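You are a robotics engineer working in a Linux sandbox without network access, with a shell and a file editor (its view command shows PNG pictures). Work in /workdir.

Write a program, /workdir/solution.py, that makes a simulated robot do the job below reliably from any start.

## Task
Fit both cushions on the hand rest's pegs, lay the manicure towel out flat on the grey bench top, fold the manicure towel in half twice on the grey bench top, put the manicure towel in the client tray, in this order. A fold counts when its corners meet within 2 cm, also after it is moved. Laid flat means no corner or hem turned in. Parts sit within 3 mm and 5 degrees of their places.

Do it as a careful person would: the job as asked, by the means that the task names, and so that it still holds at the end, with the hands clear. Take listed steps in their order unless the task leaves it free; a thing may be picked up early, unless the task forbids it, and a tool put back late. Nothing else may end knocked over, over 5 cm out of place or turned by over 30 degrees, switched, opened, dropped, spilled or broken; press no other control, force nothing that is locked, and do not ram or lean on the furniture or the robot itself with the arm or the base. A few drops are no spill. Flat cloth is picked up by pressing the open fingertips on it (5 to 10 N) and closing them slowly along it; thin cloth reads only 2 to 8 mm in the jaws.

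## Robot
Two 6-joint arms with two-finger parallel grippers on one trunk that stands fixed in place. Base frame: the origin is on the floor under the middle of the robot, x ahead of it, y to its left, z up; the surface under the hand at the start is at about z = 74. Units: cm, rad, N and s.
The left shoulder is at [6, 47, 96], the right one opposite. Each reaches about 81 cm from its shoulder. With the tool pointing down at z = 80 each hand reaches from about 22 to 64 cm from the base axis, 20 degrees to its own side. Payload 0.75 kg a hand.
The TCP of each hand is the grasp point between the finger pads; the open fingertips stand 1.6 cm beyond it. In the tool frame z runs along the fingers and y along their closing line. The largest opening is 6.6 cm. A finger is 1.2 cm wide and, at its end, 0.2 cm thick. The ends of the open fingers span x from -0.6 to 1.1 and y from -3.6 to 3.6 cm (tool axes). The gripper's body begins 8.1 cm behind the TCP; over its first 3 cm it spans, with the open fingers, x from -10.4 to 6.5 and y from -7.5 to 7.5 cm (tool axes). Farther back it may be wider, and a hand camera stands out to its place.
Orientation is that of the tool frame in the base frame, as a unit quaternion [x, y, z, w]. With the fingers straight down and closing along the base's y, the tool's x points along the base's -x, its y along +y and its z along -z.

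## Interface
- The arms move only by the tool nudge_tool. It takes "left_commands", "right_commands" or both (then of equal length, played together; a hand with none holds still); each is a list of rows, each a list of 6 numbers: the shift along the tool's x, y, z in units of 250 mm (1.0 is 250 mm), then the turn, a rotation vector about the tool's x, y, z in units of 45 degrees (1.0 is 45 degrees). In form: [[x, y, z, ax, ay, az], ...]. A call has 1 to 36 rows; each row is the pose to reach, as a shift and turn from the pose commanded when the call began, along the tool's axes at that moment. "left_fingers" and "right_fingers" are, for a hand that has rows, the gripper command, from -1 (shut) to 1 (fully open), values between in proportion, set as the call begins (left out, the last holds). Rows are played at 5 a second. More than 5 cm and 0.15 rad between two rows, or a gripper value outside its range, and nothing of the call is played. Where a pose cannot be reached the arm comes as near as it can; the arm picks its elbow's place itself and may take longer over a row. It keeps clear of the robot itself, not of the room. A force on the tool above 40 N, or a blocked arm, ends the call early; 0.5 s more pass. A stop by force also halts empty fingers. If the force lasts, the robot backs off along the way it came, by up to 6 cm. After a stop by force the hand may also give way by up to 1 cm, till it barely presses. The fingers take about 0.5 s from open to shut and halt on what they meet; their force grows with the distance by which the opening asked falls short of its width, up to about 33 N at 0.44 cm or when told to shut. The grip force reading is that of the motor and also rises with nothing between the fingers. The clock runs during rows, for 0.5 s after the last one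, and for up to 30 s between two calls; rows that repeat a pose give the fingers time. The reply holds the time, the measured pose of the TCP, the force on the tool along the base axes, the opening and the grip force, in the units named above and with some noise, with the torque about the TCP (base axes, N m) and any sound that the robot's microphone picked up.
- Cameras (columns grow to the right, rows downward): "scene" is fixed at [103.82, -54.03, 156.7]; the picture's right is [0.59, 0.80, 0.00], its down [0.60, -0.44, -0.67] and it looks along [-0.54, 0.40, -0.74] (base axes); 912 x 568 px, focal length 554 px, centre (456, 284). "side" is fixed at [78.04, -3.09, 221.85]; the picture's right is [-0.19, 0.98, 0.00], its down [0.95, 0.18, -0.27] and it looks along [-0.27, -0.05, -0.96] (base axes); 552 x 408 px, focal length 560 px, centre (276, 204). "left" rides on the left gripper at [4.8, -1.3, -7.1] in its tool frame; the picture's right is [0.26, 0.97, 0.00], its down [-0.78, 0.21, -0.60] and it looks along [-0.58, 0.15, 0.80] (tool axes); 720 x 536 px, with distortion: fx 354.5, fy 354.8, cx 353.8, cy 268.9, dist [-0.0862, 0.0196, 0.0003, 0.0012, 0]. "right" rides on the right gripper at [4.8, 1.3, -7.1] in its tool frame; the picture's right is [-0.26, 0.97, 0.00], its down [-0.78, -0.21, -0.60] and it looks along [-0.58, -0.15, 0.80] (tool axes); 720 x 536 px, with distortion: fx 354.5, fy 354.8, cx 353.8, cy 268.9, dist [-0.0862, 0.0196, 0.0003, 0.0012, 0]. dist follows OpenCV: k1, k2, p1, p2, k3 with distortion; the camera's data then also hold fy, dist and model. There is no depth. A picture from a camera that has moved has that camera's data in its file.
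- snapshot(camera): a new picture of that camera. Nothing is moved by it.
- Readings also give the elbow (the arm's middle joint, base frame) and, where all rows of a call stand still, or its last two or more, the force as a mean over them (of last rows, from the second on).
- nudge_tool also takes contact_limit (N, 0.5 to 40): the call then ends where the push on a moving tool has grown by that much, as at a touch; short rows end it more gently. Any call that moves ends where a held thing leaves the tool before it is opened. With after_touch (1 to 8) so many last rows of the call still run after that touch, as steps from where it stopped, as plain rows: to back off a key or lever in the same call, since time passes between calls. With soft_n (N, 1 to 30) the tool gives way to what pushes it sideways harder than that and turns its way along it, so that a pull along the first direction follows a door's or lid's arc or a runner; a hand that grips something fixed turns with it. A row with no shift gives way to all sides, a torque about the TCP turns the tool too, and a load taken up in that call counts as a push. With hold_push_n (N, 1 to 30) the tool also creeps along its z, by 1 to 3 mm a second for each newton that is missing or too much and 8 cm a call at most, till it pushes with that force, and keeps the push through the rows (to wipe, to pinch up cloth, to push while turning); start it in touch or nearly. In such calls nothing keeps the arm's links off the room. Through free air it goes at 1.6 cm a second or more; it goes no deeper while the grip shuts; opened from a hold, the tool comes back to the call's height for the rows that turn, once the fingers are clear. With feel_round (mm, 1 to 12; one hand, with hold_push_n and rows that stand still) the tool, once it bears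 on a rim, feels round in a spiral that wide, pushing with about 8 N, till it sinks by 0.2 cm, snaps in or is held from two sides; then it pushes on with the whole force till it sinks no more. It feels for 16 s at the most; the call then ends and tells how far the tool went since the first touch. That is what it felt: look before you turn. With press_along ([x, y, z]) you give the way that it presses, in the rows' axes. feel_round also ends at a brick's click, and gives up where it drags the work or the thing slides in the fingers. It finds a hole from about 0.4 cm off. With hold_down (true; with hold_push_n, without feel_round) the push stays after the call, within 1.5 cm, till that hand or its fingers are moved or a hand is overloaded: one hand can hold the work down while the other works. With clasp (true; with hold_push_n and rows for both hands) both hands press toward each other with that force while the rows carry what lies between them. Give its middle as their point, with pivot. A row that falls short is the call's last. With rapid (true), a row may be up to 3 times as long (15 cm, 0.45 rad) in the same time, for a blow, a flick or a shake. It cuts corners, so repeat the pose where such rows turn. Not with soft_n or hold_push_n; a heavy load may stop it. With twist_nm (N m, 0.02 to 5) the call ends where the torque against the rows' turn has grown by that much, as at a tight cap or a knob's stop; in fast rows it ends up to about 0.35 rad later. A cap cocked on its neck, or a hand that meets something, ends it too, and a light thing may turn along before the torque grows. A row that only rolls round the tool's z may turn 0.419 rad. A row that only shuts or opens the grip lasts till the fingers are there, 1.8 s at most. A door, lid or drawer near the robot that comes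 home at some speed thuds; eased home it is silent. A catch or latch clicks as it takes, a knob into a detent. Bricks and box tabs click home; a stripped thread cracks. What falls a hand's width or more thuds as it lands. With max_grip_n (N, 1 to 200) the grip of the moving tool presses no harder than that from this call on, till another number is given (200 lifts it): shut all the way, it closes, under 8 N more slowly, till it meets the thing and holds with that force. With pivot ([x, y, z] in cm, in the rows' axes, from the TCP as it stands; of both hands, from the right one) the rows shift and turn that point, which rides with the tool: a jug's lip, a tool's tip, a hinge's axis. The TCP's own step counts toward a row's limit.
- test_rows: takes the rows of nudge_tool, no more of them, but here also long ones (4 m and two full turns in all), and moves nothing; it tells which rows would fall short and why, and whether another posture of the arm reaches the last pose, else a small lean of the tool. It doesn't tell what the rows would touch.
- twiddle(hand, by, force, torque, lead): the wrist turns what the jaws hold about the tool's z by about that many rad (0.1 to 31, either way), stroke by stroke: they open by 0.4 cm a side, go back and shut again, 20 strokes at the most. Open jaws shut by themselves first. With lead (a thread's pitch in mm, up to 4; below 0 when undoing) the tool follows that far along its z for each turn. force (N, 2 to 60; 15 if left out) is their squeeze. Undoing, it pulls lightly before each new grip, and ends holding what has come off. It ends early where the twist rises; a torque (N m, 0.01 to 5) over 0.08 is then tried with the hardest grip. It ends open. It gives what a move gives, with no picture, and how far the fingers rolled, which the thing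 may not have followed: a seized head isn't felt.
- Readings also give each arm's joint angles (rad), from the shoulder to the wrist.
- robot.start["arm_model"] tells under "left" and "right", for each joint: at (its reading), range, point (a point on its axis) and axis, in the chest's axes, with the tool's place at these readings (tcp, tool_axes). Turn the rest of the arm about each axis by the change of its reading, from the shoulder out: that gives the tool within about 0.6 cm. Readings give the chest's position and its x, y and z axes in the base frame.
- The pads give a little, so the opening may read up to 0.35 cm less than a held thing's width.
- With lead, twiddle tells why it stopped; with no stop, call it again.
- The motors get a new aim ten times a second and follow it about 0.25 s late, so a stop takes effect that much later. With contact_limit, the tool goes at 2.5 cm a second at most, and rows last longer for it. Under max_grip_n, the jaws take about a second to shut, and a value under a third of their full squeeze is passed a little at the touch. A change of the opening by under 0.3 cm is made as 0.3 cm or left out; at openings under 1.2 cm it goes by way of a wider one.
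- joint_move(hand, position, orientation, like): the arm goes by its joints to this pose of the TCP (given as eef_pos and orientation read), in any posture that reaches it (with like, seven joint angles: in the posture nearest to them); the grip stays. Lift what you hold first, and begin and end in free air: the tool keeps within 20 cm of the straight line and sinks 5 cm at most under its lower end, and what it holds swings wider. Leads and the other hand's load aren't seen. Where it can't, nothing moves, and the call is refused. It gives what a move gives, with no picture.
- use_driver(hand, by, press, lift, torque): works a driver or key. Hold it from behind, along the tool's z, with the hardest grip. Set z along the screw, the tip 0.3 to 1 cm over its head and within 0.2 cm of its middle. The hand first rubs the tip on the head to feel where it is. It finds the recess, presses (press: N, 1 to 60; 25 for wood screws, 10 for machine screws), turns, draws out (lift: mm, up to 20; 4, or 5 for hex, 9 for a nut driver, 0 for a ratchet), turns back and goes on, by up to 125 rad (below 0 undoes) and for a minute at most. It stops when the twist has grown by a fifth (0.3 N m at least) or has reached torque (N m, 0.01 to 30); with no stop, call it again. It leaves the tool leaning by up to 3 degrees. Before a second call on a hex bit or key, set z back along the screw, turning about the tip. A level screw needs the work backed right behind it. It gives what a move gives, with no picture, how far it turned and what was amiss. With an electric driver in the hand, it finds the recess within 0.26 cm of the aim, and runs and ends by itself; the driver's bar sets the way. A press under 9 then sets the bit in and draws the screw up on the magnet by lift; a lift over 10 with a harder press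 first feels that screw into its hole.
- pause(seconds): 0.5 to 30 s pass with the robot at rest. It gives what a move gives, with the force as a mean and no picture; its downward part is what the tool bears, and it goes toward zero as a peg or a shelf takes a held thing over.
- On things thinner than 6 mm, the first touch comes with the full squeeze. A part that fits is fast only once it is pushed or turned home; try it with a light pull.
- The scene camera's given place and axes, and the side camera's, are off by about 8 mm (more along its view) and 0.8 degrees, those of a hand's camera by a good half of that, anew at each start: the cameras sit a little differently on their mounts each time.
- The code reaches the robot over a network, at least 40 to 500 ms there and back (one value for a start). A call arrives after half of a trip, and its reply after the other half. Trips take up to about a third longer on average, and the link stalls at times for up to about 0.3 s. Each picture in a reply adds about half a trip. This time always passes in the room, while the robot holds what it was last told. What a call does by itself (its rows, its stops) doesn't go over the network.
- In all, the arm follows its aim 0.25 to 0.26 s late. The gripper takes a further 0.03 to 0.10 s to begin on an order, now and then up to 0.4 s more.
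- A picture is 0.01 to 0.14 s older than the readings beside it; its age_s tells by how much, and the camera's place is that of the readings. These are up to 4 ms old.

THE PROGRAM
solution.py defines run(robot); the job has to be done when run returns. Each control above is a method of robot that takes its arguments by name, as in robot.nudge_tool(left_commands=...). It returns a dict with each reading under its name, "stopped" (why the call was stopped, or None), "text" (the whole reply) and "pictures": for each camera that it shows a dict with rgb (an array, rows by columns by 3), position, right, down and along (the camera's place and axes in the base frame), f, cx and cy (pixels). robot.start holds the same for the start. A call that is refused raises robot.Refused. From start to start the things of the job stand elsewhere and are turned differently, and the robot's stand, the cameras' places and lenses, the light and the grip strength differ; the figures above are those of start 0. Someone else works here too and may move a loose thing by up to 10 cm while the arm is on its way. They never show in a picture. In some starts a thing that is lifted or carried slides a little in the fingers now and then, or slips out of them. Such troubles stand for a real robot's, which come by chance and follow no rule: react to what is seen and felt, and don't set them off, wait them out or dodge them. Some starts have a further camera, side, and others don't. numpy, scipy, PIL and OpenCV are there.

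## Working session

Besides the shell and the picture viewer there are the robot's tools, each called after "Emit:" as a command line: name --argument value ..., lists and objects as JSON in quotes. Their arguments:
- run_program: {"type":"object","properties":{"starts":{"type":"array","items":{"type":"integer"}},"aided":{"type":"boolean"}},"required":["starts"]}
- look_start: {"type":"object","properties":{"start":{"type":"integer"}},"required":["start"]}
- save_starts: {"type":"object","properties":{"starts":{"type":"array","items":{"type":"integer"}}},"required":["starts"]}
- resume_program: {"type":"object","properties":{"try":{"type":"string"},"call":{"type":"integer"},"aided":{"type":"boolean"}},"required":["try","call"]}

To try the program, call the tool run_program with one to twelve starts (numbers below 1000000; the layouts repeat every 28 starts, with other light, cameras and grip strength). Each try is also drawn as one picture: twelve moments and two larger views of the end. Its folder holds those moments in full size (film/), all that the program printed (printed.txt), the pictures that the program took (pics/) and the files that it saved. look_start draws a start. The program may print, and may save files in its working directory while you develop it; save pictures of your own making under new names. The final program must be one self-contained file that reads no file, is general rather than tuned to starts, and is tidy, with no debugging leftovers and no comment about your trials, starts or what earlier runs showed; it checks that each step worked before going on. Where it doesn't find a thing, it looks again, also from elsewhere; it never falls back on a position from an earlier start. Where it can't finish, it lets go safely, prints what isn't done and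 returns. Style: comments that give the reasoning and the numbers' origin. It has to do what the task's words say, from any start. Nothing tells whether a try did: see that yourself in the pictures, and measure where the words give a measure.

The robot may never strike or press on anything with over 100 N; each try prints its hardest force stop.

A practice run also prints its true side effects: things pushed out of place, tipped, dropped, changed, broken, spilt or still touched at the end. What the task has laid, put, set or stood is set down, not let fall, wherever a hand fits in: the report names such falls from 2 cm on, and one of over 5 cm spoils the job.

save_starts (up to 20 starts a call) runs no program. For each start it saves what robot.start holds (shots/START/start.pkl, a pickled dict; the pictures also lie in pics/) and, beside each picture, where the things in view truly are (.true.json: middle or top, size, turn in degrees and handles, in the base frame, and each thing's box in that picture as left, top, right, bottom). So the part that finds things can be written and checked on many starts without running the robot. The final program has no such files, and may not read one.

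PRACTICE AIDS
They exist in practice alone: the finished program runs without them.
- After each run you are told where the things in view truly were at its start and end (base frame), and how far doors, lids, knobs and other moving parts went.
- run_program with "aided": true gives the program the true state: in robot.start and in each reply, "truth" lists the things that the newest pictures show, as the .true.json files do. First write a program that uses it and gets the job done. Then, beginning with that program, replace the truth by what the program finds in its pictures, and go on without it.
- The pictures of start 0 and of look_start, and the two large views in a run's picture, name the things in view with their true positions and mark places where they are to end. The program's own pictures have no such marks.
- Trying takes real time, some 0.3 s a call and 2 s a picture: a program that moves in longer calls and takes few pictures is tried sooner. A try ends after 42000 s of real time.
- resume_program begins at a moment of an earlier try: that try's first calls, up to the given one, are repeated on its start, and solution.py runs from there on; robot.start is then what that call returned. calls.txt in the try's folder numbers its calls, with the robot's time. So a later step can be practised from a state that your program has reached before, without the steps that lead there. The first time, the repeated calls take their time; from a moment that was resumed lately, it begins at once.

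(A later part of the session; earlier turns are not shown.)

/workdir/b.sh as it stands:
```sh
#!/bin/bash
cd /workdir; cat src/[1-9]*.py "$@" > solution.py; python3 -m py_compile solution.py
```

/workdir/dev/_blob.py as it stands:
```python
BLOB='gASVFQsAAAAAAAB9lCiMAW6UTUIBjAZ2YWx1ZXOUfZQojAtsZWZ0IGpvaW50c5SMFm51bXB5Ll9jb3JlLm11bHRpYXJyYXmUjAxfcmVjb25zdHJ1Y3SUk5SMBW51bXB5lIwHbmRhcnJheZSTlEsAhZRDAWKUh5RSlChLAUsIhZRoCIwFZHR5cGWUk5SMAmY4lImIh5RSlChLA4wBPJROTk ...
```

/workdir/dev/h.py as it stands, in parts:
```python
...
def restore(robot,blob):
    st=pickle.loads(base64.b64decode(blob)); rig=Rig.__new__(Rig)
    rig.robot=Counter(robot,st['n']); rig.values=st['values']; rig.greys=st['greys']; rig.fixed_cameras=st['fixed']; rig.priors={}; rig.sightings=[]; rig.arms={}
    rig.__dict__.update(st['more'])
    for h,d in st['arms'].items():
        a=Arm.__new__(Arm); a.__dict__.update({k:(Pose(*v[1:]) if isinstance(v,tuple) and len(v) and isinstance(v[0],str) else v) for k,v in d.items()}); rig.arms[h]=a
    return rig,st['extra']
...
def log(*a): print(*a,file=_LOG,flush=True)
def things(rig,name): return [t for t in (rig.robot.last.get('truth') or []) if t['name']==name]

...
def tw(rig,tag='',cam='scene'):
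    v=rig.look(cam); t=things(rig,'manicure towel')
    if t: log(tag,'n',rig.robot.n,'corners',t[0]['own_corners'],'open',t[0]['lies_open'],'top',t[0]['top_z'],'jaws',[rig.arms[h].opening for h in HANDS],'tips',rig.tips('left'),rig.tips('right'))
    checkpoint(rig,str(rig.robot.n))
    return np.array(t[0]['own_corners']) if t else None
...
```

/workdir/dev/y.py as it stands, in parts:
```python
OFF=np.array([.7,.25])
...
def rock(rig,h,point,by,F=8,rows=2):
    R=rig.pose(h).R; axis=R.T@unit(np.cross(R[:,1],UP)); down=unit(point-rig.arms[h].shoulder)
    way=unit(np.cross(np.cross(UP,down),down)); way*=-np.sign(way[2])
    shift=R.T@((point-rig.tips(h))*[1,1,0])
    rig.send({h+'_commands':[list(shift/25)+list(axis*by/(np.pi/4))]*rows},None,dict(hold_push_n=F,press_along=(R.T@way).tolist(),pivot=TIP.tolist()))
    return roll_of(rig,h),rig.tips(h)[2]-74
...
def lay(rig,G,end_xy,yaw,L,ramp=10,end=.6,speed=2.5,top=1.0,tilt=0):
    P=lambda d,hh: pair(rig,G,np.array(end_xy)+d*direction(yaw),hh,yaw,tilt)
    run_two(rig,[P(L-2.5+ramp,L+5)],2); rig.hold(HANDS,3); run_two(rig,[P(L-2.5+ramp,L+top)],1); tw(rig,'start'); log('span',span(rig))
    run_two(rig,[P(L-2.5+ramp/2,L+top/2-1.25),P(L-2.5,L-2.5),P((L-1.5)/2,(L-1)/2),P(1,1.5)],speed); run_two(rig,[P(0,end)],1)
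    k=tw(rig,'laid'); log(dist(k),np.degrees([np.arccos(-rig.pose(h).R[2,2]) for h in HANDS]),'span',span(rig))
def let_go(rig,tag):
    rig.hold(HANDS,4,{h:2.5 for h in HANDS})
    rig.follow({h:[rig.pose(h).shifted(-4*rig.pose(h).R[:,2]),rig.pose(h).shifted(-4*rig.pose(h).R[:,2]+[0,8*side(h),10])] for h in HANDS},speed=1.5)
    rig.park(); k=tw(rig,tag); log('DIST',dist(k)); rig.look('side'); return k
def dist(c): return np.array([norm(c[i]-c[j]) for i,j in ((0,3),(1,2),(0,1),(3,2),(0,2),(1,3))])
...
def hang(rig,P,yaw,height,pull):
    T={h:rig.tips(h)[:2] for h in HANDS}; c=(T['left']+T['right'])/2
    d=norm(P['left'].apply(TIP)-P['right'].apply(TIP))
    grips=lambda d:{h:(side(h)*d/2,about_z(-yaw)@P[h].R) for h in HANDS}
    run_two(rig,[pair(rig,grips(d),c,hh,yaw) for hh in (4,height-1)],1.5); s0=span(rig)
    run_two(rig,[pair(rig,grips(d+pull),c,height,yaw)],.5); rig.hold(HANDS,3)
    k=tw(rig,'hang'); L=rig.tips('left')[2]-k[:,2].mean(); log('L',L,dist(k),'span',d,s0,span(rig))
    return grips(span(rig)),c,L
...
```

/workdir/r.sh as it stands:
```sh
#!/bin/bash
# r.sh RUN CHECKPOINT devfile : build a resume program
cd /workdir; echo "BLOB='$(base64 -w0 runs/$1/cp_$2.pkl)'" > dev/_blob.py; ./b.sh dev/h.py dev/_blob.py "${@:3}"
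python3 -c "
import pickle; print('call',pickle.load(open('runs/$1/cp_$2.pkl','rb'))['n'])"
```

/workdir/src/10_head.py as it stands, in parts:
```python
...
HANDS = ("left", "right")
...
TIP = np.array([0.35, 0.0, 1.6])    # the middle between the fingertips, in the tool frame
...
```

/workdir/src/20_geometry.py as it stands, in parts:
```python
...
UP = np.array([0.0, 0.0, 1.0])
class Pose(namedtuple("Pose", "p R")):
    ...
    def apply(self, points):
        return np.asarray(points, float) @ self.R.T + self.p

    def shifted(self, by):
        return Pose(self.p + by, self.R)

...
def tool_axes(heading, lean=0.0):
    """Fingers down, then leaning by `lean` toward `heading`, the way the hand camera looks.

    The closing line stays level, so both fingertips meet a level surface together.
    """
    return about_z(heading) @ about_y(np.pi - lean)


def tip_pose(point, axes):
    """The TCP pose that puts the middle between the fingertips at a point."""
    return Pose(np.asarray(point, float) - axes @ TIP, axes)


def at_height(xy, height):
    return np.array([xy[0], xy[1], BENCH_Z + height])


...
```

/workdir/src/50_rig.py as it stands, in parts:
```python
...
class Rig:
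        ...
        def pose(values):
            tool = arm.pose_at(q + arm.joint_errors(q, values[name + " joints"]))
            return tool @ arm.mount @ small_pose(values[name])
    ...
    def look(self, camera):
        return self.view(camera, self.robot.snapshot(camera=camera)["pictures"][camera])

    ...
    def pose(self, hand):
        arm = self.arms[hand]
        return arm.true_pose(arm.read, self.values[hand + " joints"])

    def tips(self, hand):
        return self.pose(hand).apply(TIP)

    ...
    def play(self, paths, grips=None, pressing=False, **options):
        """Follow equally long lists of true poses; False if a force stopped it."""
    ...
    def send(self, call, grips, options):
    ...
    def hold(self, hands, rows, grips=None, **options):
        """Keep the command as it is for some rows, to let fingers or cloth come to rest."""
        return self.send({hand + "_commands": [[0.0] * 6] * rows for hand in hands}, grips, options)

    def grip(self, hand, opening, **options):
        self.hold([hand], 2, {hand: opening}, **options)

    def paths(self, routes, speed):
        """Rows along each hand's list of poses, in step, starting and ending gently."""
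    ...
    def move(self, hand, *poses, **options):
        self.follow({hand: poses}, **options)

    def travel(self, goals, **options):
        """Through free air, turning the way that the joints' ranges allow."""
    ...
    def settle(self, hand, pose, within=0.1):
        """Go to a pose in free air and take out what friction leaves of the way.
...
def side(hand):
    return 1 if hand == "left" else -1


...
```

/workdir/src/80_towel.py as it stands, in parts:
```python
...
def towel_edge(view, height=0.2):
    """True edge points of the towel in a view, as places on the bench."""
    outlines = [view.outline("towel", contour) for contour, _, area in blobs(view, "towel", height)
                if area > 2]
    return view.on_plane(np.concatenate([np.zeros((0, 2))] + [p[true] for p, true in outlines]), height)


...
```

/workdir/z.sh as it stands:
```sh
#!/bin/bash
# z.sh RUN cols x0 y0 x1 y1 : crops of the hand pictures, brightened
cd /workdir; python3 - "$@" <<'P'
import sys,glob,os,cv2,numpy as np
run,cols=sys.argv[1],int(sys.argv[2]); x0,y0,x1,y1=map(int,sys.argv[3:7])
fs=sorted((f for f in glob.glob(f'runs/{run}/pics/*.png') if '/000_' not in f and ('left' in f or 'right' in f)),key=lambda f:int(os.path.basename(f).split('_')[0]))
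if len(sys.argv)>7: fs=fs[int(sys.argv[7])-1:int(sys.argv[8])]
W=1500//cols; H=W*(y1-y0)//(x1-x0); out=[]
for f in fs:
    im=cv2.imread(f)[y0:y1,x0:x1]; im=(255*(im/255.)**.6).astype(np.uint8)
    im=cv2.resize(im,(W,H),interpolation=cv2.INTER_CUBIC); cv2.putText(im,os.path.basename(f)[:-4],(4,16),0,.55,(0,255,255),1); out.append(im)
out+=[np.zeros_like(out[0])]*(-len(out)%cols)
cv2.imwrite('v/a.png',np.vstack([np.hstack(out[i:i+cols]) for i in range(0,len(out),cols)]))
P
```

View /workdir/v/a.png

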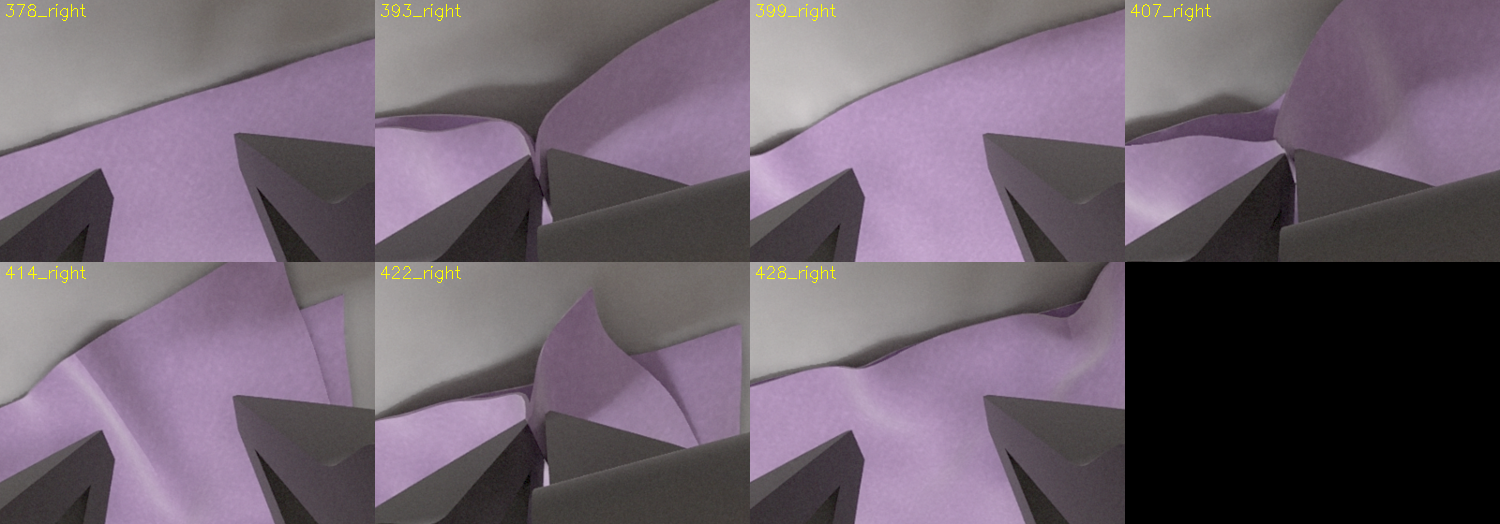

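```bash
cd /workdir; cat >> dev/y.py <<'E'
LEVEL={'left':.003,'right':-.008}
def quick(rig,h,pose,F=8):
    pt=pose.apply(TIP)
    rig.settle(h,pose.shifted(1.6*UP),0.12); rig.move(h,pose.shifted(0.4*UP),speed=0.4)
    r,z=rock(rig,h,pt,0,F,rows=6); k=0
    while abs(LEVEL[h]-r)>.005 and k<4: r,z=rock(rig,h,pt,LEVEL[h]-r,F); k+=1
    return np.r_[rig.tips(h)-pt,np.degrees(r)]
def soft_shut(rig,hands,soft=6):
    for k in range(5):
        b=[rig.arms[h].opening for h in hands]; rig.hold(hands,6,{h:0 for h in hands},max_grip_n=soft); a=[rig.arms[h].opening for h in hands]
        if k and max(np.array(b)-a)<.15: break
    rig.hold(hands,4,{h:0 for h in hands},max_grip_n=33); return a,[rig.arms[h].opening for h in hands]
E
cat > dev/t13.py <<'E'
@guarded
def run(robot):
    rig,_=restore(robot,BLOB)
    for dy,op in ((0,4.0),(.45,4.0),(.9,4.0),(.2,4.4),(.8,4.4)):
        Y={'left':4.5+dy,'right':-13.5+dy}; P={}
        rig.travel({h:tip_pose(at_height((44.0,Y[h]),5),tool_axes(np.pi,0)) for h in HANDS},grips={h:op for h in HANDS},max_grip_n=33)
        for h in HANDS:
            v=rig.look(h); e=towel_edge(v,.4); e=e[(abs(e[:,1]-Y[h])<3)&(e[:,0]>40)]; x=np.median(e[:,0])-1.5 if len(e) else 43.6
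            P[h]=tip_pose(at_height((x,Y[h]),0),tool_axes(np.pi,0)); log(h,Y[h],op,'x %.1f'%x,quick(rig,h,P[h]))
        log('  jaws',soft_shut(rig,HANDS))
        rig.play(rig.paths({h:[P[h].shifted(4*UP)] for h in HANDS},1)); [rig.look(h) for h in HANDS]; log('  up',[rig.arms[h].opening for h in HANDS])
        rig.play(rig.paths({h:[P[h].shifted(.5*UP)] for h in HANDS},.7))
        for h in HANDS: rock(rig,h,P[h].apply(TIP),0,rows=5)
        rig.hold(HANDS,6,{h:op+1 for h in HANDS},max_grip_n=33); rig.play(rig.paths({h:[P[h].shifted(4*UP)] for h in HANDS},1))
        c=tw(rig,'undone')[:,:2]+OFF
        ends={'left':(c[0]+c[3])/2+[-5,-3],'right':(c[1]+c[2])/2+[-5,3]}
        Q={h:tip_pose(at_height(ends[h],0),tool_axes(-side(h)*np.pi/2,0)) for h in HANDS}
        rig.travel({h:Q[h].shifted(4*UP) for h in HANDS},grips={h:6.6 for h in HANDS})
        for h in HANDS: quick(rig,h,Q[h],4)
        rig.send({h+'_commands':[[k*.3/25,0,0,0,0,0] for k in (1,2,3,4,5,5,5)] for h in HANDS},None,{})
        rig.play(rig.paths({h:[rig.pose(h).shifted(5*UP)] for h in HANDS},1)); log(dist(tw(rig,'smoothed')))
E
./r.sh 042_start5 322 dev/y.py dev/t13.py
```

```text
call 322
```

Emit:
resume_program --try "042_start5" --call 322 --aided true

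```text
start 5: the program ran to its end; ended at 801 s after 218 calls; force stops 3, the hardest at 40 N; side effects: none; picture: runs/047_start5/film.png
truly, at the start (base frame, cm): cushion middle [39.5, 39.2, 75.8], turned 127.0 degrees; cushion middle [43.4, 11.7, 75.8], turned -27.0 degrees; manicure towel middle [51.1, -9.8, 76.1], its own corners [[51.1, 1.2, 74.1], [40.4, -8.0, 74.5], [57.4, -20.4, 74.1], [57.5, -4.6, 75.6]], 27% lying open; grey bench top top [58.0, -10.0, 74.0], turned -90.0 degrees; tray top [44.2, -34.8, 74.4], turned -88.0 degrees; hand rest middle [54.0, 24.5, 77.1], turned -90.0 degrees; client tray middle [44.2, -34.8, 75.1], turned -88.0 degrees
truly, at the end (base frame, cm): cushion middle [54.2, 28.9, 80.8], turned -90.0 degrees; cushion middle [54.2, 20.0, 80.8], turned -90.0 degrees; manicure towel middle [38.6, -6.0, 74.3], its own corners [[43.9, 13.7, 74.5], [44.1, -25.9, 74.1], [47.4, -25.1, 74.7], [44.3, 13.9, 74.8]], 52% lying open; grey bench top top [58.0, -10.0, 74.0], turned -90.0 degrees; tray top [45.2, -38.5, 74.4], turned -84.0 degrees; client tray middle [45.2, -38.5, 75.1], turned -84.0 degrees; hand rest middle [54.2, 24.5, 77.1], turned -90.0 degrees
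   [351] STOP stopped in row 3 (left hand): the force on the tool passed its limit at 40 N (the readings are from after the stop); the commanded pose is now the measured one
   [393] STOP stopped in row 3 (left hand): the force on the tool passed its limit at 40 N (the readings are from after the stop); the commanded pose is now the measured one
   [480] STOP stopped in row 4 (left hand): the force on the tool passed its limit at 40 N (the readings are from after the stop); the commanded pose is now the measured one
   [519] STOP stopped in row 6 (right hand): the held thing left the tool; the commanded pose is now the measured one
```

```bash
cd /workdir; R=$(ls runs | tail -1); cat runs/$R/log.txt | cut -c1-150; ./z.sh $R 4 160 20 560 300
```

```text
left 4.5 4.0 x 43.8 [ 0.06  0.    0.45 -0.07]
right -13.5 4.0 x 43.8 [ 0.05 -0.02  0.48 -0.64]
  jaws ([1.21, 3.04], [0.35, 0.31])
  up [0.37, 0.33]
undone n 355 corners [[44.5, 12.3, 74.5], [44.3, -27.1, 74.1], [46.7, -24.4, 74.9], [44.6, 12.0, 74.6]] open 0.5 top 75.7 jaws [4.99, 5.04] tips [43.6
smoothed n 374 corners [[44.3, 12.7, 74.5], [44.0, -26.9, 74.1], [46.1, -25.4, 74.7], [44.3, 13.3, 74.7]] open 0.51 top 75.8 jaws [6.6, 6.6] tips [40.
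[ 0.63  2.65 39.6  38.74 38.14 40.21]
left 4.95 4.0 x 43.5 [ 0.09 -0.01  0.44  0.15]
right -13.05 4.0 x 43.5 [ 0.18  0.07  0.47 -0.66]
  jaws ([2.42, 2.51], [0.29, 0.29])
  up [0.24, 0.31]
undone n 397 corners [[44.3, 10.8, 74.7], [44.0, -27.5, 74.1], [46.9, -25.0, 74.9], [45.1, 7.4, 74.3]] open 0.5 top 77.0 jaws [4.97, 4.97] tips [43.26
smoothed n 412 corners [[43.8, 11.7, 74.7], [44.0, -27.5, 74.1], [46.8, -26.1, 74.8], [44.8, 8.7, 74.4]] open 0.51 top 76.7 jaws [6.58, 6.58] tips [40
[ 3.18  3.21 39.21 34.86 37.92 36.21]
left 5.4 4.0 x 43.2 [-0.05  0.08  0.47 -0.07]
right -12.6 4.0 x 43.6 [ 0.11  0.15  0.52 -0.73]
  jaws ([1.43, 1.21], [0.37, 0.46])
  up [0.35, 0.44]
undone n 444 corners [[43.8, 12.2, 74.5], [44.0, -27.4, 74.1], [47.1, -25.2, 74.6], [44.9, 10.3, 74.5]] open 0.5 top 76.6 jaws [5.02, 4.95] tips [42.9
smoothed n 456 corners [[43.7, 12.4, 74.7], [44.2, -27.1, 74.1], [46.8, -26.5, 74.7], [44.6, 11.6, 74.7]] open 0.51 top 75.8 jaws [6.6, 6.56] tips [40
[ 1.2   2.73 39.51 38.16 39.02 38.71]
left 4.7 4.4 x 43.1 [ 0.04  0.1   0.48 -0.08]
right -13.3 4.4 x 44.3 [ 0.26  0.16  0.46 -0.69]
  jaws ([2.09, 1.21], [0.66, 0.48])
  up [0.7, 0.26]
undone n 484 corners [[43.7, 12.2, 74.7], [44.2, -27.1, 74.1], [47.5, -25.0, 74.7], [44.1, 12.0, 74.9]] open 0.52 top 75.8 jaws [5.39, 5.37] tips [42.
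smoothed n 499 corners [[43.2, 12.9, 74.5], [44.5, -26.7, 74.1], [47.6, -25.8, 74.7], [43.4, 13.3, 74.8]] open 0.53 top 75.8 jaws [6.6, 6.56] tips [39
[ 0.54  3.28 39.62 39.33 38.95 40.02]
left 5.3 4.4 x 43.2 [-0.05 -0.03  0.46  0.4 ]
right -12.7 4.4 x 44.8 [ 0.06  0.01  0.45 -0.2 ]
  jaws ([1.08, 0.0], [0.33, 0.0])
  up [0.29, 0.0]
undone n 527 corners [[43.8, 13.6, 74.6], [43.9, -25.7, 74.1], [47.4, -24.3, 74.8], [44.2, 13.4, 74.7]] open 0.51 top 75.8 jaws [5.41, 5.43] tips [43.
smoothed n 540 corners [[43.9, 13.7, 74.5], [44.1, -25.9, 74.1], [47.4, -25.1, 74.7], [44.3, 13.9, 74.8]] open 0.52 top 75.8 jaws [6.6, 6.6] tips [39.
[ 0.54  3.45 39.6  39.12 38.96 39.81]
```

View /workdir/v/a.png

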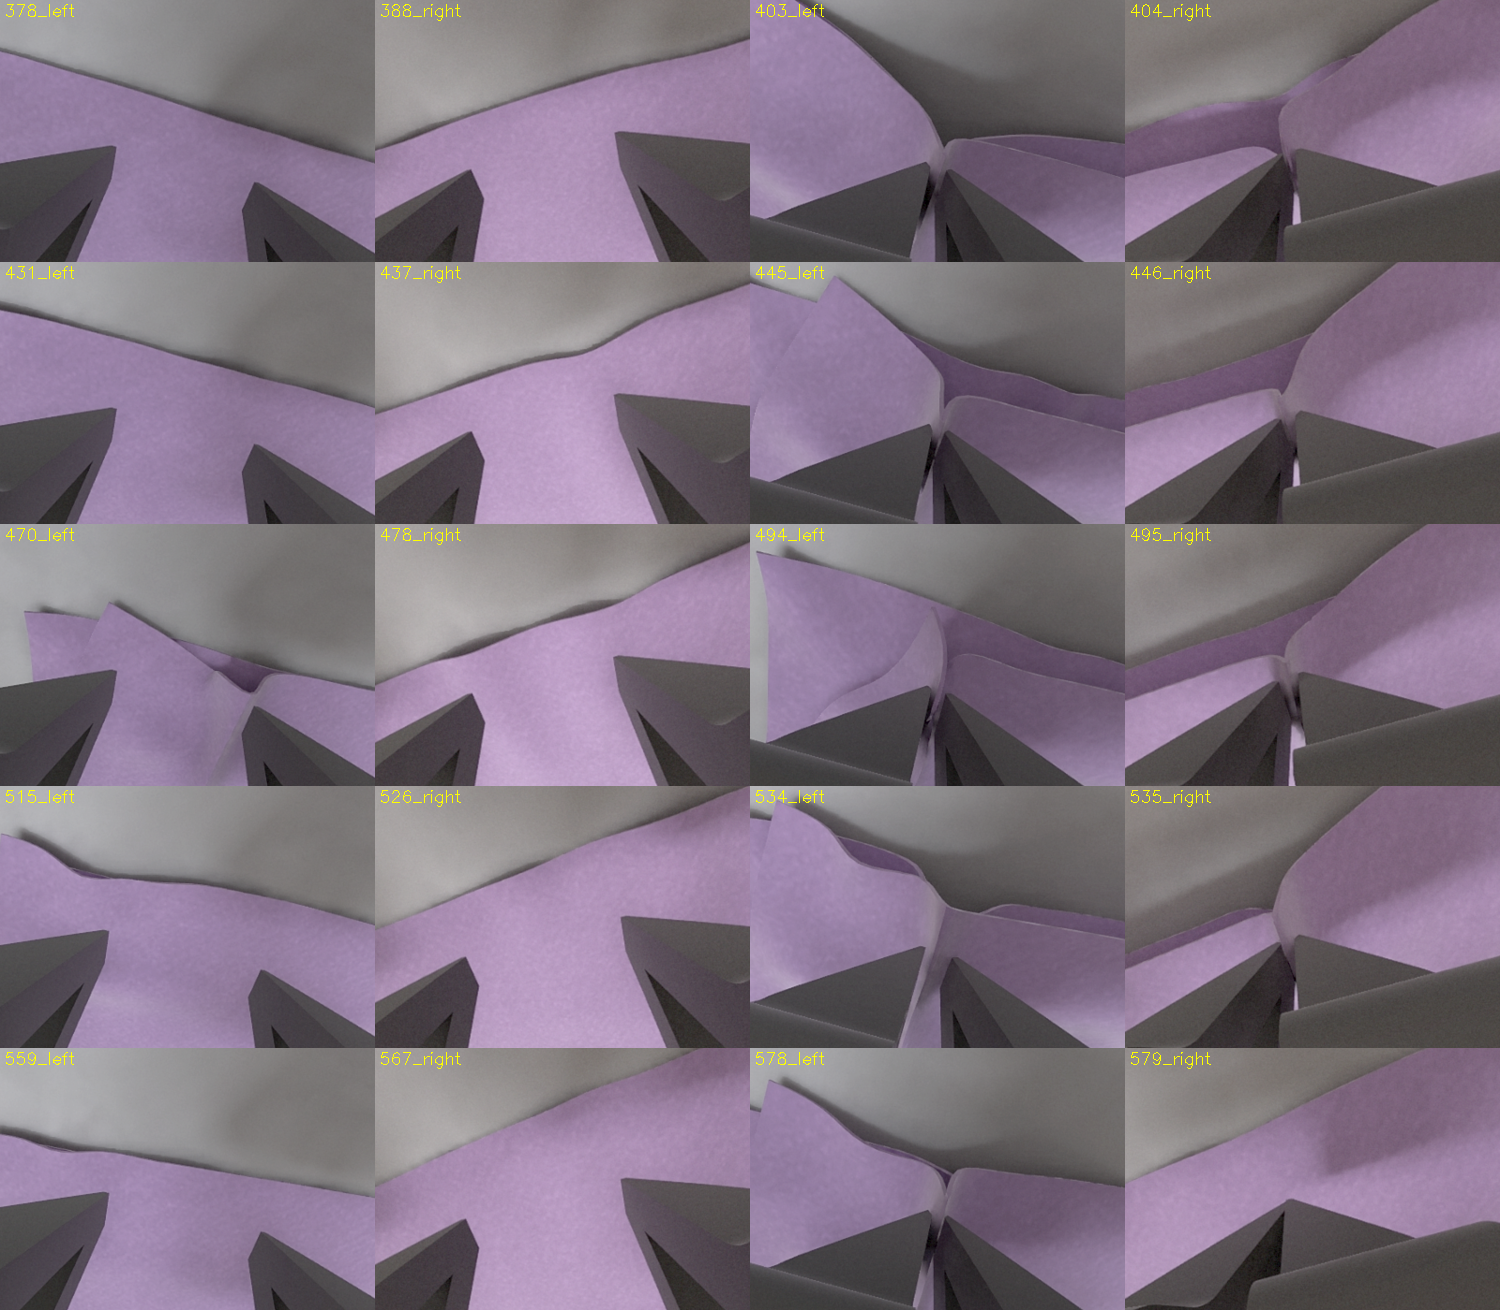

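```bash
cd /workdir; grep -nE "^ *(34[6-9]|35[0-3])\b" runs/047_start5/calls.txt | cut -c1-200
cat > dev/t13.py <<'E'
@guarded
def run(robot):
    rig,_=restore(robot,BLOB); dy=DY; op=4.0
    Y={'left':4.5+dy,'right':-13.5+dy}; P={h:tip_pose(at_height((43.7,Y[h]),0),tool_axes(np.pi,0)) for h in HANDS}
    rig.travel({h:P[h].shifted(5*UP) for h in HANDS},grips={h:op for h in HANDS},max_grip_n=33)
    for h in HANDS: log(h,quick(rig,h,P[h]))
    log('  jaws',soft_shut(rig,HANDS)); [rig.look(h) for h in HANDS]
    rig.play(rig.paths({h:[P[h].shifted(1.0*UP)] for h in HANDS},.5))
    log([rig.tips(h) for h in HANDS])
    rig.hold(HANDS,5,{h:W2 for h in HANDS}); [rig.look(h) for h in HANDS]
    for h in HANDS: log(h,quick(rig,h,P[h]))
    log('  jaws',soft_shut(rig,HANDS)); [rig.look(h) for h in HANDS]
    rig.play(rig.paths({h:[P[h].shifted(4*UP)] for h in HANDS},1)); [rig.look(h) for h in HANDS]; log('  up',[rig.arms[h].opening for h in HANDS])
    log(dist(tw(rig,'up')))
E
echo "DY,W2=0,6.0" > dev/p.py; ./r.sh 042_start5 322 dev/y.py dev/p.py dev/t13.py
```

```text
346:346 523.2 s nudge_tool
347:347 525.0 s nudge_tool
348:348 525.1 s snapshot
349:349 525.1 s snapshot
350:350 527.2 s nudge_tool
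351:351 528.2 s nudge_tool
352:352 529.8 s nudge_tool
353:353 532.9 s nudge_tool
call 322
```

Emit:
resume_program --try "042_start5" --call 322 --aided true

```text
start 5: the program ran to its end; ended at 549 s after 45 calls; force stops 0; side effects: tw towel is still touched; picture: runs/048_start5/film.png
truly, at the start (base frame, cm): cushion middle [39.5, 39.2, 75.8], turned 127.0 degrees; cushion middle [43.4, 11.7, 75.8], turned -27.0 degrees; manicure towel middle [51.1, -9.8, 76.1], its own corners [[51.1, 1.2, 74.1], [40.4, -8.0, 74.5], [57.4, -20.4, 74.1], [57.5, -4.6, 75.6]], 27% lying open; grey bench top top [58.0, -10.0, 74.0], turned -90.0 degrees; tray top [44.2, -34.8, 74.4], turned -88.0 degrees; hand rest middle [54.0, 24.5, 77.1], turned -90.0 degrees; client tray middle [44.2, -34.8, 75.1], turned -88.0 degrees
truly, at the end (base frame, cm): cushion middle [54.2, 28.9, 80.8], turned -90.0 degrees; cushion middle [54.2, 20.0, 80.8], turned -90.0 degrees; manicure towel middle [38.6, -4.9, 75.0], its own corners [[44.7, 11.9, 74.6], [46.5, -20.7, 74.1], [47.7, -19.1, 74.4], [45.0, 9.6, 74.5]], 44% lying open; grey bench top top [58.0, -10.0, 74.0], turned -90.0 degrees; tray top [45.2, -38.5, 74.4], turned -84.0 degrees; hand rest middle [54.2, 24.5, 77.1], turned -90.0 degrees; client tray middle [45.2, -38.5, 75.1], turned -84.0 degrees
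   [340] right hand out of reach, approached as far as the arm can
```

```bash
cd /workdir; R=$(ls runs | tail -1); cat runs/$R/log.txt | cut -c1-150; ./z.sh $R 4 160 20 560 300
```

```text
left [ 0.13 -0.03  0.45  0.4 ]
right [ 0.25  0.23  0.5  -0.32]
  jaws ([1.21, 1.32], [0.44, 0.26])
[array([42.86,  3.5 , 74.77]), array([ 42.98, -12.48,  74.78])]
left [ 0.01 -0.02  0.46  0.25]
right [ 0.29  0.09  0.46 -0.55]
  jaws ([2.27, 3.01], [1.01, 0.97])
  up [1.03, 0.26]
up n 367 corners [[44.7, 11.9, 74.6], [46.5, -20.7, 74.1], [47.7, -19.1, 74.4], [45.0, 9.6, 74.5]] open 0.44 top 78.3 jaws [1.03, 0.26] tips [42.58  4
[ 2.32  2.02 32.65 28.83 31.15 30.34]
```

View /workdir/v/a.png

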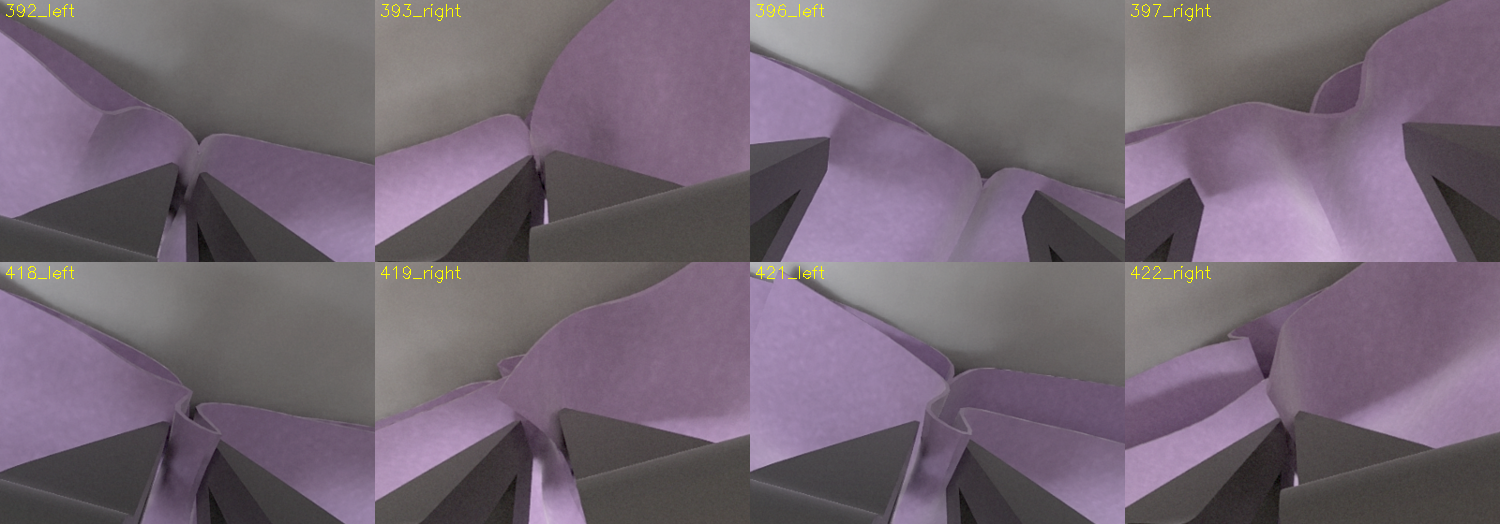

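```bash
cd /workdir; cat >> dev/y.py <<'E'
def relieve(rig,h):
    rock(rig,h,rig.tips(h),0,F=1,rows=7)
E
cat > dev/t13.py <<'E'
@guarded
def run(robot):
    rig,_=restore(robot,BLOB); h='right'; op=3.3; y=-4.7
    P=tip_pose(at_height((44.3,y),0),tool_axes(np.pi,0))
    rig.travel({h:P.shifted(5*UP)},grips={h:op},max_grip_n=33); rig.look(h)
    log(quick(rig,h,P)); rig.hold([h],8,{h:0},max_grip_n=33); log(rig.arms[h].opening); relieve(rig,h); log(rig.tips(h))
    rig.move(h,P.shifted(2*UP),speed=.6); log(rig.tips(h)); rig.look(h)
    rig.move(h,P.shifted([-3,0,2]),P.shifted([-3,0,1]),speed=.6); log(rig.tips(h)); rig.look(h)
    rig.grip(h,3); rig.move(h,P.shifted([-3,0,4]),P.shifted(5*UP),speed=1); rig.look(h)
    log(dist(tw(rig,'exposed')))
E
./r.sh 042_start5 322 dev/y.py dev/t13.py
```

```text
call 322
```

Emit:
resume_program --try "042_start5" --call 322 --aided true

```text
start 5: the program ran to its end; ended at 515 s after 15 calls; force stops 0; side effects: none; picture: runs/049_start5/film.png
truly, at the start (base frame, cm): cushion middle [39.5, 39.2, 75.8], turned 127.0 degrees; cushion middle [43.4, 11.7, 75.8], turned -27.0 degrees; manicure towel middle [51.1, -9.8, 76.1], its own corners [[51.1, 1.2, 74.1], [40.4, -8.0, 74.5], [57.4, -20.4, 74.1], [57.5, -4.6, 75.6]], 27% lying open; grey bench top top [58.0, -10.0, 74.0], turned -90.0 degrees; tray top [44.2, -34.8, 74.4], turned -88.0 degrees; hand rest middle [54.0, 24.5, 77.1], turned -90.0 degrees; client tray middle [44.2, -34.8, 75.1], turned -88.0 degrees
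truly, at the end (base frame, cm): cushion middle [54.2, 28.9, 80.8], turned -90.0 degrees; cushion middle [54.2, 20.0, 80.8], turned -90.0 degrees; manicure towel middle [38.3, -4.8, 74.3], its own corners [[44.9, 14.1, 74.4], [44.7, -23.7, 74.1], [45.4, -23.9, 74.7], [45.3, 13.9, 74.4]], 50% lying open; grey bench top top [58.0, -10.0, 74.0], turned -90.0 degrees; tray top [45.2, -38.5, 74.4], turned -84.0 degrees; hand rest middle [54.2, 24.5, 77.1], turned -90.0 degrees; client tray middle [45.2, -38.5, 75.1], turned -84.0 degrees
   [337] STOP stopped in row 5 (right hand): the held thing left the tool; the commanded pose is now the measured one
EXC Failed('a move was stopped by a force')
```

```bash
cd /workdir; R=$(ls runs | tail -1); cat runs/$R/log.txt | cut -c1-150; ./crop.sh $R 3
```

```text
[-0.01  0.06  0.53 -0.64]
0.0
[44.17 -4.92 74.5 ]
Traceback (most recent call last):
  File "solution.py", line 1323, in g
    try: f(robot)
         ~^^^^^^^
  File "solution.py", line 1429, in run
    rig.move(h,P.shifted(2*UP),speed=.6); log(rig.tips(h)); rig.look(h)
    ~~~~~~~~^^^^^^^^^^^^^^^^^^^^^^^^^^^^
  File "solution.py", line 601, in move
    self.follow({hand: poses}, **options)
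    ~~~~~~~~~~~^^^^^^^^^^^^^^^^^^^^^^^^^^
  File "solution.py", line 598, in follow
    raise Failed("a move was stopped by a force")
<run_path>.Failed: a move was stopped by a force
```

View /workdir/v/a.png

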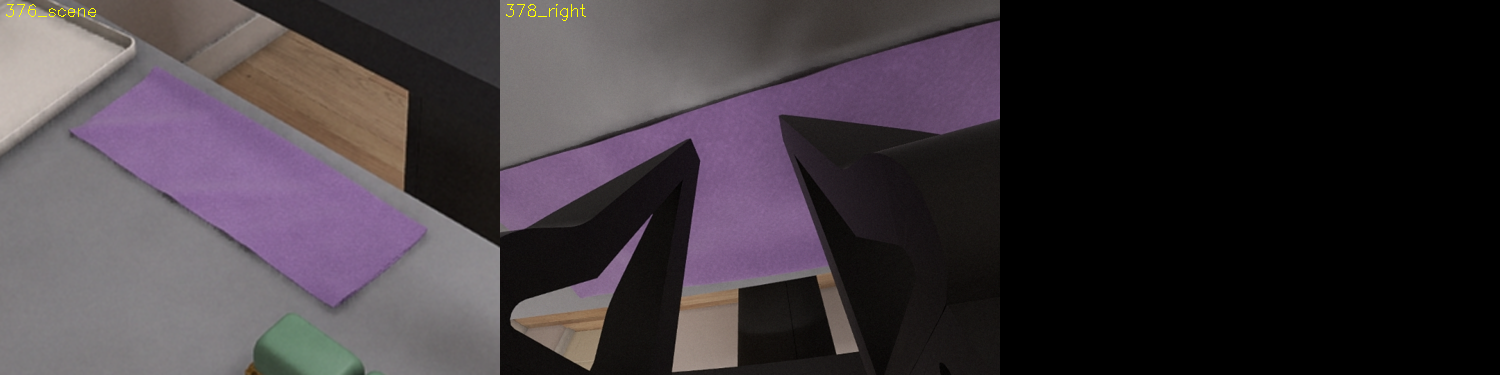

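```bash
cd /workdir; cat >> dev/y.py <<'E'
def go(rig,h,*poses,speed=.8):
    for _ in range(2):
        if rig.play(rig.paths({h:poses},speed)): return
        poses=poses[-1:]
E
cat > dev/t13.py <<'E'
@guarded
def run(robot):
    rig,_=restore(robot,BLOB); h='right'; op=4.0; y=-4.3
    P=tip_pose(at_height((44.6,y),0),tool_axes(np.pi,0))
    rig.travel({h:P.shifted(5*UP)},grips={h:op},max_grip_n=33); rig.look(h)
    log(quick(rig,h,P)); log(soft_shut(rig,[h],12)); relieve(rig,h); log(rig.tips(h))
    go(rig,h,P.shifted(2*UP)); log(rig.tips(h)); rig.look(h)
    go(rig,h,P.shifted([-3,0,2]),P.shifted([-3,0,1])); log(rig.tips(h)); rig.look(h)
    rig.grip(h,3); go(rig,h,P.shifted([-3,0,4]),P.shifted(5*UP)); rig.look(h)
    log(dist(tw(rig,'exposed')))
E
./r.sh 042_start5 322 dev/y.py dev/t13.py
```

```text
call 322
```

Emit:
resume_program --try "042_start5" --call 322 --aided true

```text
start 5: the program ran to its end; ended at 520 s after 22 calls; force stops 0; side effects: none; picture: runs/050_start5/film.png
truly, at the start (base frame, cm): cushion middle [39.5, 39.2, 75.8], turned 127.0 degrees; cushion middle [43.4, 11.7, 75.8], turned -27.0 degrees; manicure towel middle [51.1, -9.8, 76.1], its own corners [[51.1, 1.2, 74.1], [40.4, -8.0, 74.5], [57.4, -20.4, 74.1], [57.5, -4.6, 75.6]], 27% lying open; grey bench top top [58.0, -10.0, 74.0], turned -90.0 degrees; tray top [44.2, -34.8, 74.4], turned -88.0 degrees; hand rest middle [54.0, 24.5, 77.1], turned -90.0 degrees; client tray middle [44.2, -34.8, 75.1], turned -88.0 degrees
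truly, at the end (base frame, cm): cushion middle [54.2, 28.9, 80.8], turned -90.0 degrees; cushion middle [54.2, 20.0, 80.8], turned -90.0 degrees; manicure towel middle [38.1, -4.7, 74.5], its own corners [[45.8, 12.9, 74.6], [45.6, -21.6, 74.1], [46.5, -21.5, 74.8], [46.9, 10.1, 74.2]], 48% lying open; grey bench top top [58.0, -10.0, 74.0], turned -90.0 degrees; tray top [45.2, -38.5, 74.4], turned -84.0 degrees; hand rest middle [54.2, 24.5, 77.1], turned -90.0 degrees; client tray middle [45.2, -38.5, 75.1], turned -84.0 degrees
```

```bash
cd /workdir; R=$(ls runs | tail -1); cat runs/$R/log.txt | cut -c1-150; ./crop.sh $R 3
```

```text
[ 0.03 -0.03  0.52 -0.51]
([0.26], [0.24])
[44.37 -4.47 74.54]
[44.34 -4.38 75.66]
[41.67 -4.52 74.48]
exposed n 344 corners [[45.8, 12.9, 74.6], [45.6, -21.6, 74.1], [46.5, -21.5, 74.8], [46.9, 10.1, 74.2]] open 0.48 top 76.8 jaws [6.6, 3.04] tips [29.
[ 3.03  1.14 34.5  31.61 34.41 31.73]
```

View /workdir/v/a.png

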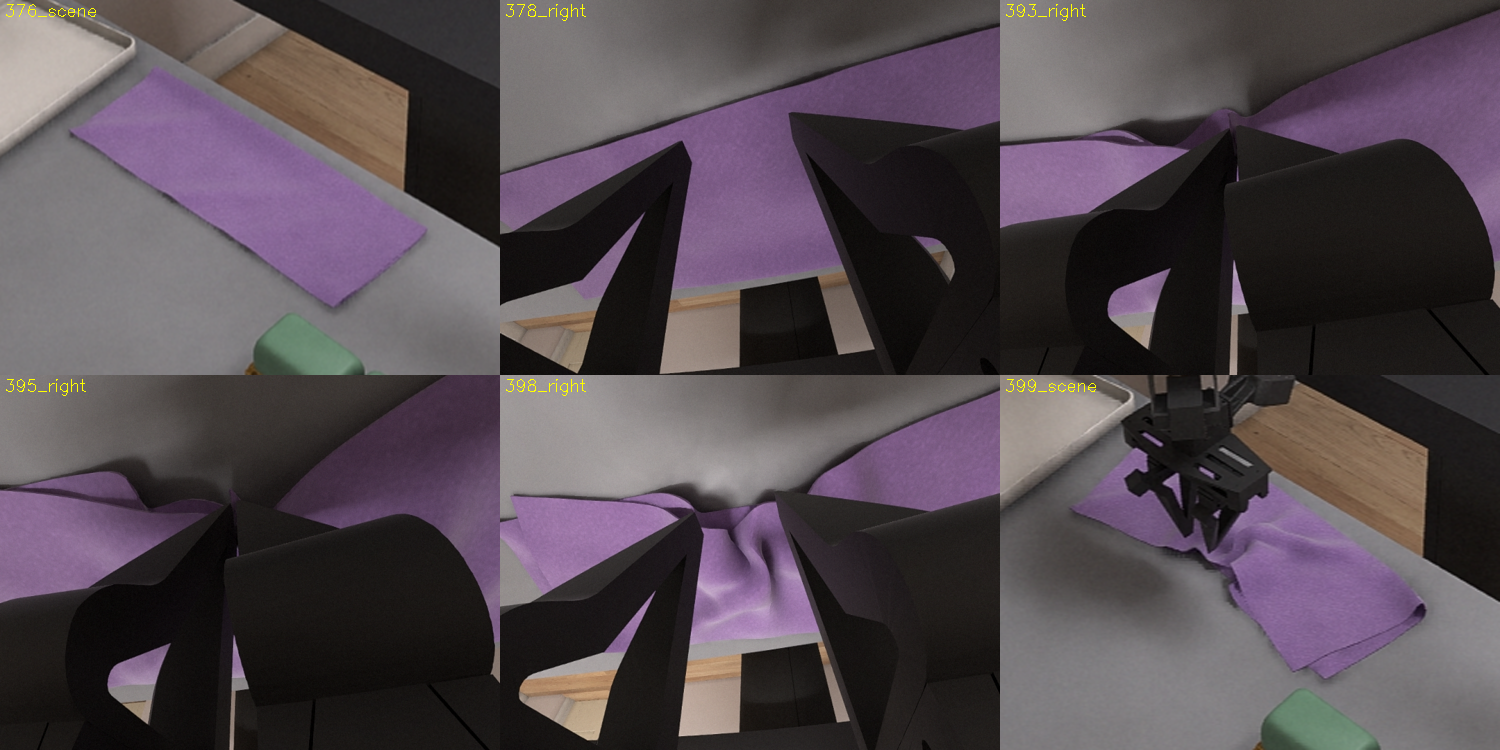

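```bash
cd /workdir; cat > dev/t14.py <<'E'
@guarded
def run(robot):
    rig,_=restore(robot,BLOB); LEVEL['right']=.006; LEVEL['left']=.004
    y=-4.45+DY; pn,pf=np.array([33.4,y]),np.array([XF,y]); op=OP
    P={'left':tip_pose(at_height(pn,0),tool_axes(np.pi,-np.radians(12))),'right':tip_pose(at_height(pf,0),tool_axes(0,0))}
    rig.travel({'right':P['right'].shifted(5*UP),'left':P['left'].shifted([0,18,8])},grips={h:op for h in HANDS},max_grip_n=33)
    a=quick(rig,'right',P['right'],F)
    rig.move('left',P['left'].shifted([-1,0,4]),P['left'].shifted(2*UP),speed=1.5)
    b=quick(rig,'left',P['left'],F)
    j=soft_shut(rig,HANDS,SOFT); k0=tw(rig,'pinched')
    for h in HANDS: relieve(rig,h)
    G,c,L=hang(rig,P,np.pi/2,24,.3); k=np.array(things(rig,'manicure towel')[0]['own_corners']); j2=[rig.arms[h].opening for h in HANDS]
    log('RES',OP,DY,XF,F,SOFT,'err',a,b,'jaws',j,j2,'drawn',k0[:,1],'hang',dist(k),k[:,2]-74)
    if max(dist(k)[:2])<4:
        lay(rig,G,(c[0],-14),np.pi/2,18.4,end=.8,tilt=25); k=let_go(rig,'fold 2'); log('RES laid',dist(k),k.tolist())
E
cat > p.sh <<'E'
#!/bin/bash
# p.sh "params" : print the last run's RES lines, then build the next variant
cd /workdir; R=$(ls runs | tail -1); grep -hE "^RES|Error|Failed" runs/$R/log.txt | sed "s/^/$R /" | cut -c1-330
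[ -n "$1" ] && { echo "$1" > dev/p.py; ./r.sh $(cat dev/cur) >/dev/null; }; true
E
chmod +x p.sh; echo "042_start5 322 dev/y.py dev/p.py dev/t14.py" > dev/cur; ./p.sh "OP,DY,XF,F,SOFT=4.5,0,44.0,8,12"
```

```text
(no output)
```

Emit:
resume_program --try "042_start5" --call 322 --aided true

```text
start 5: the program ran to its end; ended at 535 s after 29 calls; force stops 0; side effects: tw towel is still touched; picture: runs/051_start5/film.png
truly, at the start (base frame, cm): cushion middle [39.5, 39.2, 75.8], turned 127.0 degrees; cushion middle [43.4, 11.7, 75.8], turned -27.0 degrees; manicure towel middle [51.1, -9.8, 76.1], its own corners [[51.1, 1.2, 74.1], [40.4, -8.0, 74.5], [57.4, -20.4, 74.1], [57.5, -4.6, 75.6]], 27% lying open; grey bench top top [58.0, -10.0, 74.0], turned -90.0 degrees; tray top [44.2, -34.8, 74.4], turned -88.0 degrees; hand rest middle [54.0, 24.5, 77.1], turned -90.0 degrees; client tray middle [44.2, -34.8, 75.1], turned -88.0 degrees
truly, at the end (base frame, cm): cushion middle [54.2, 28.9, 80.8], turned -90.0 degrees; cushion middle [54.2, 20.0, 80.8], turned -90.0 degrees; manicure towel middle [36.9, -4.1, 88.8], its own corners [[40.1, -3.8, 77.9], [39.5, -5.6, 77.6], [44.2, -6.2, 79.8], [43.7, -2.6, 80.0]], 8% lying open; grey bench top top [58.0, -10.0, 74.0], turned -90.0 degrees; tray top [45.2, -38.5, 74.4], turned -84.0 degrees; hand rest middle [54.2, 24.5, 77.1], turned -90.0 degrees; client tray middle [45.2, -38.5, 75.1], turned -84.0 degrees
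```

```bash
cd /workdir; ./p.sh "OP,DY,XF,F,SOFT=4.5,0.45,44.0,8,12"
```

```text
051_start5 RES 4.5 0 44.0 8 12 err [-0.02 -0.09  0.47  0.09] [ 0.04 -0.    0.6   0.21] jaws ([0.46, 0.26], [0.42, 0.24]) [0.4, 0.24] drawn [ 13.2 -22.2 -22.3  13.1] hang [4.34 5.24 1.83 3.64 5.12 5.64] [3.9 3.6 5.8 6. ]
```

Emit:
resume_program --try "042_start5" --call 322 --aided true

```text
start 5: the program ran to its end; ended at 529 s after 23 calls; force stops 0; side effects: tw towel is still touched; picture: runs/052_start5/film.png
truly, at the start (base frame, cm): cushion middle [39.5, 39.2, 75.8], turned 127.0 degrees; cushion middle [43.4, 11.7, 75.8], turned -27.0 degrees; manicure towel middle [51.1, -9.8, 76.1], its own corners [[51.1, 1.2, 74.1], [40.4, -8.0, 74.5], [57.4, -20.4, 74.1], [57.5, -4.6, 75.6]], 27% lying open; grey bench top top [58.0, -10.0, 74.0], turned -90.0 degrees; tray top [44.2, -34.8, 74.4], turned -88.0 degrees; hand rest middle [54.0, 24.5, 77.1], turned -90.0 degrees; client tray middle [44.2, -34.8, 75.1], turned -88.0 degrees
truly, at the end (base frame, cm): cushion middle [54.2, 28.9, 80.8], turned -90.0 degrees; cushion middle [54.2, 20.0, 80.8], turned -90.0 degrees; manicure towel middle [37.2, -3.6, 88.4], its own corners [[38.3, -2.7, 76.9], [38.3, -4.4, 76.7], [45.3, -5.5, 79.8], [45.9, -3.7, 81.7]], 7% lying open; grey bench top top [58.0, -10.0, 74.0], turned -90.0 degrees; tray top [45.2, -38.5, 74.4], turned -84.0 degrees; hand rest middle [54.2, 24.5, 77.1], turned -90.0 degrees; client tray middle [45.2, -38.5, 75.1], turned -84.0 degrees
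```

```bash
cd /workdir; ./p.sh "OP,DY,XF,F,SOFT=4.5,-0.45,44.0,8,12"
```

```text
052_start5 RES 4.5 0.45 44.0 8 12 err [0.2  0.24 0.47 0.46] [0.06 0.08 0.61 0.38] jaws ([0.48, 1.3], [0.4, 0.97]) [0.37, 0.86] drawn [ 13.5 -22.  -21.4  13.4] hang [9.04 7.73 1.71 2.69 8.08 9.12] [2.9 2.7 5.8 7.7]
```

Emit:
resume_program --try "042_start5" --call 322 --aided true

```text
start 5: the program ran to its end; ended at 534 s after 29 calls; force stops 0; side effects: tw towel is still touched; picture: runs/053_start5/film.png
truly, at the start (base frame, cm): cushion middle [39.5, 39.2, 75.8], turned 127.0 degrees; cushion middle [43.4, 11.7, 75.8], turned -27.0 degrees; manicure towel middle [51.1, -9.8, 76.1], its own corners [[51.1, 1.2, 74.1], [40.4, -8.0, 74.5], [57.4, -20.4, 74.1], [57.5, -4.6, 75.6]], 27% lying open; grey bench top top [58.0, -10.0, 74.0], turned -90.0 degrees; tray top [44.2, -34.8, 74.4], turned -88.0 degrees; hand rest middle [54.0, 24.5, 77.1], turned -90.0 degrees; client tray middle [44.2, -34.8, 75.1], turned -88.0 degrees
truly, at the end (base frame, cm): cushion middle [54.2, 28.9, 80.8], turned -90.0 degrees; cushion middle [54.2, 20.0, 80.8], turned -90.0 degrees; manicure towel middle [35.8, -4.8, 88.0], its own corners [[39.3, -1.6, 77.3], [35.0, -5.9, 76.1], [44.8, -6.6, 80.2], [44.1, -3.7, 80.1]], 9% lying open; grey bench top top [58.0, -10.0, 74.0], turned -90.0 degrees; tray top [45.2, -38.5, 74.4], turned -84.0 degrees; hand rest middle [54.2, 24.5, 77.1], turned -90.0 degrees; client tray middle [45.2, -38.5, 75.1], turned -84.0 degrees
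```

```bash
cd /workdir; ./p.sh
```

```text
053_start5 RES 4.5 -0.45 44.0 8 12 err [-0.12 -0.03  0.51  0.43] [0.04 0.02 0.61 0.03] jaws ([0.26, 0.24], [0.22, 0.22]) [0.22, 0.22] drawn [ 12.9 -22.2 -22.3  12.8] hang [ 5.94 10.65  6.2   2.98  7.98 10.18] [3.3 2.1 6.2 6.1]
```

```bash
cd /workdir; ./p.sh "OP,DY,XF,F,SOFT=5.15,-0.1,44.4,8,12" >/dev/null
```

```text
(no output)
```

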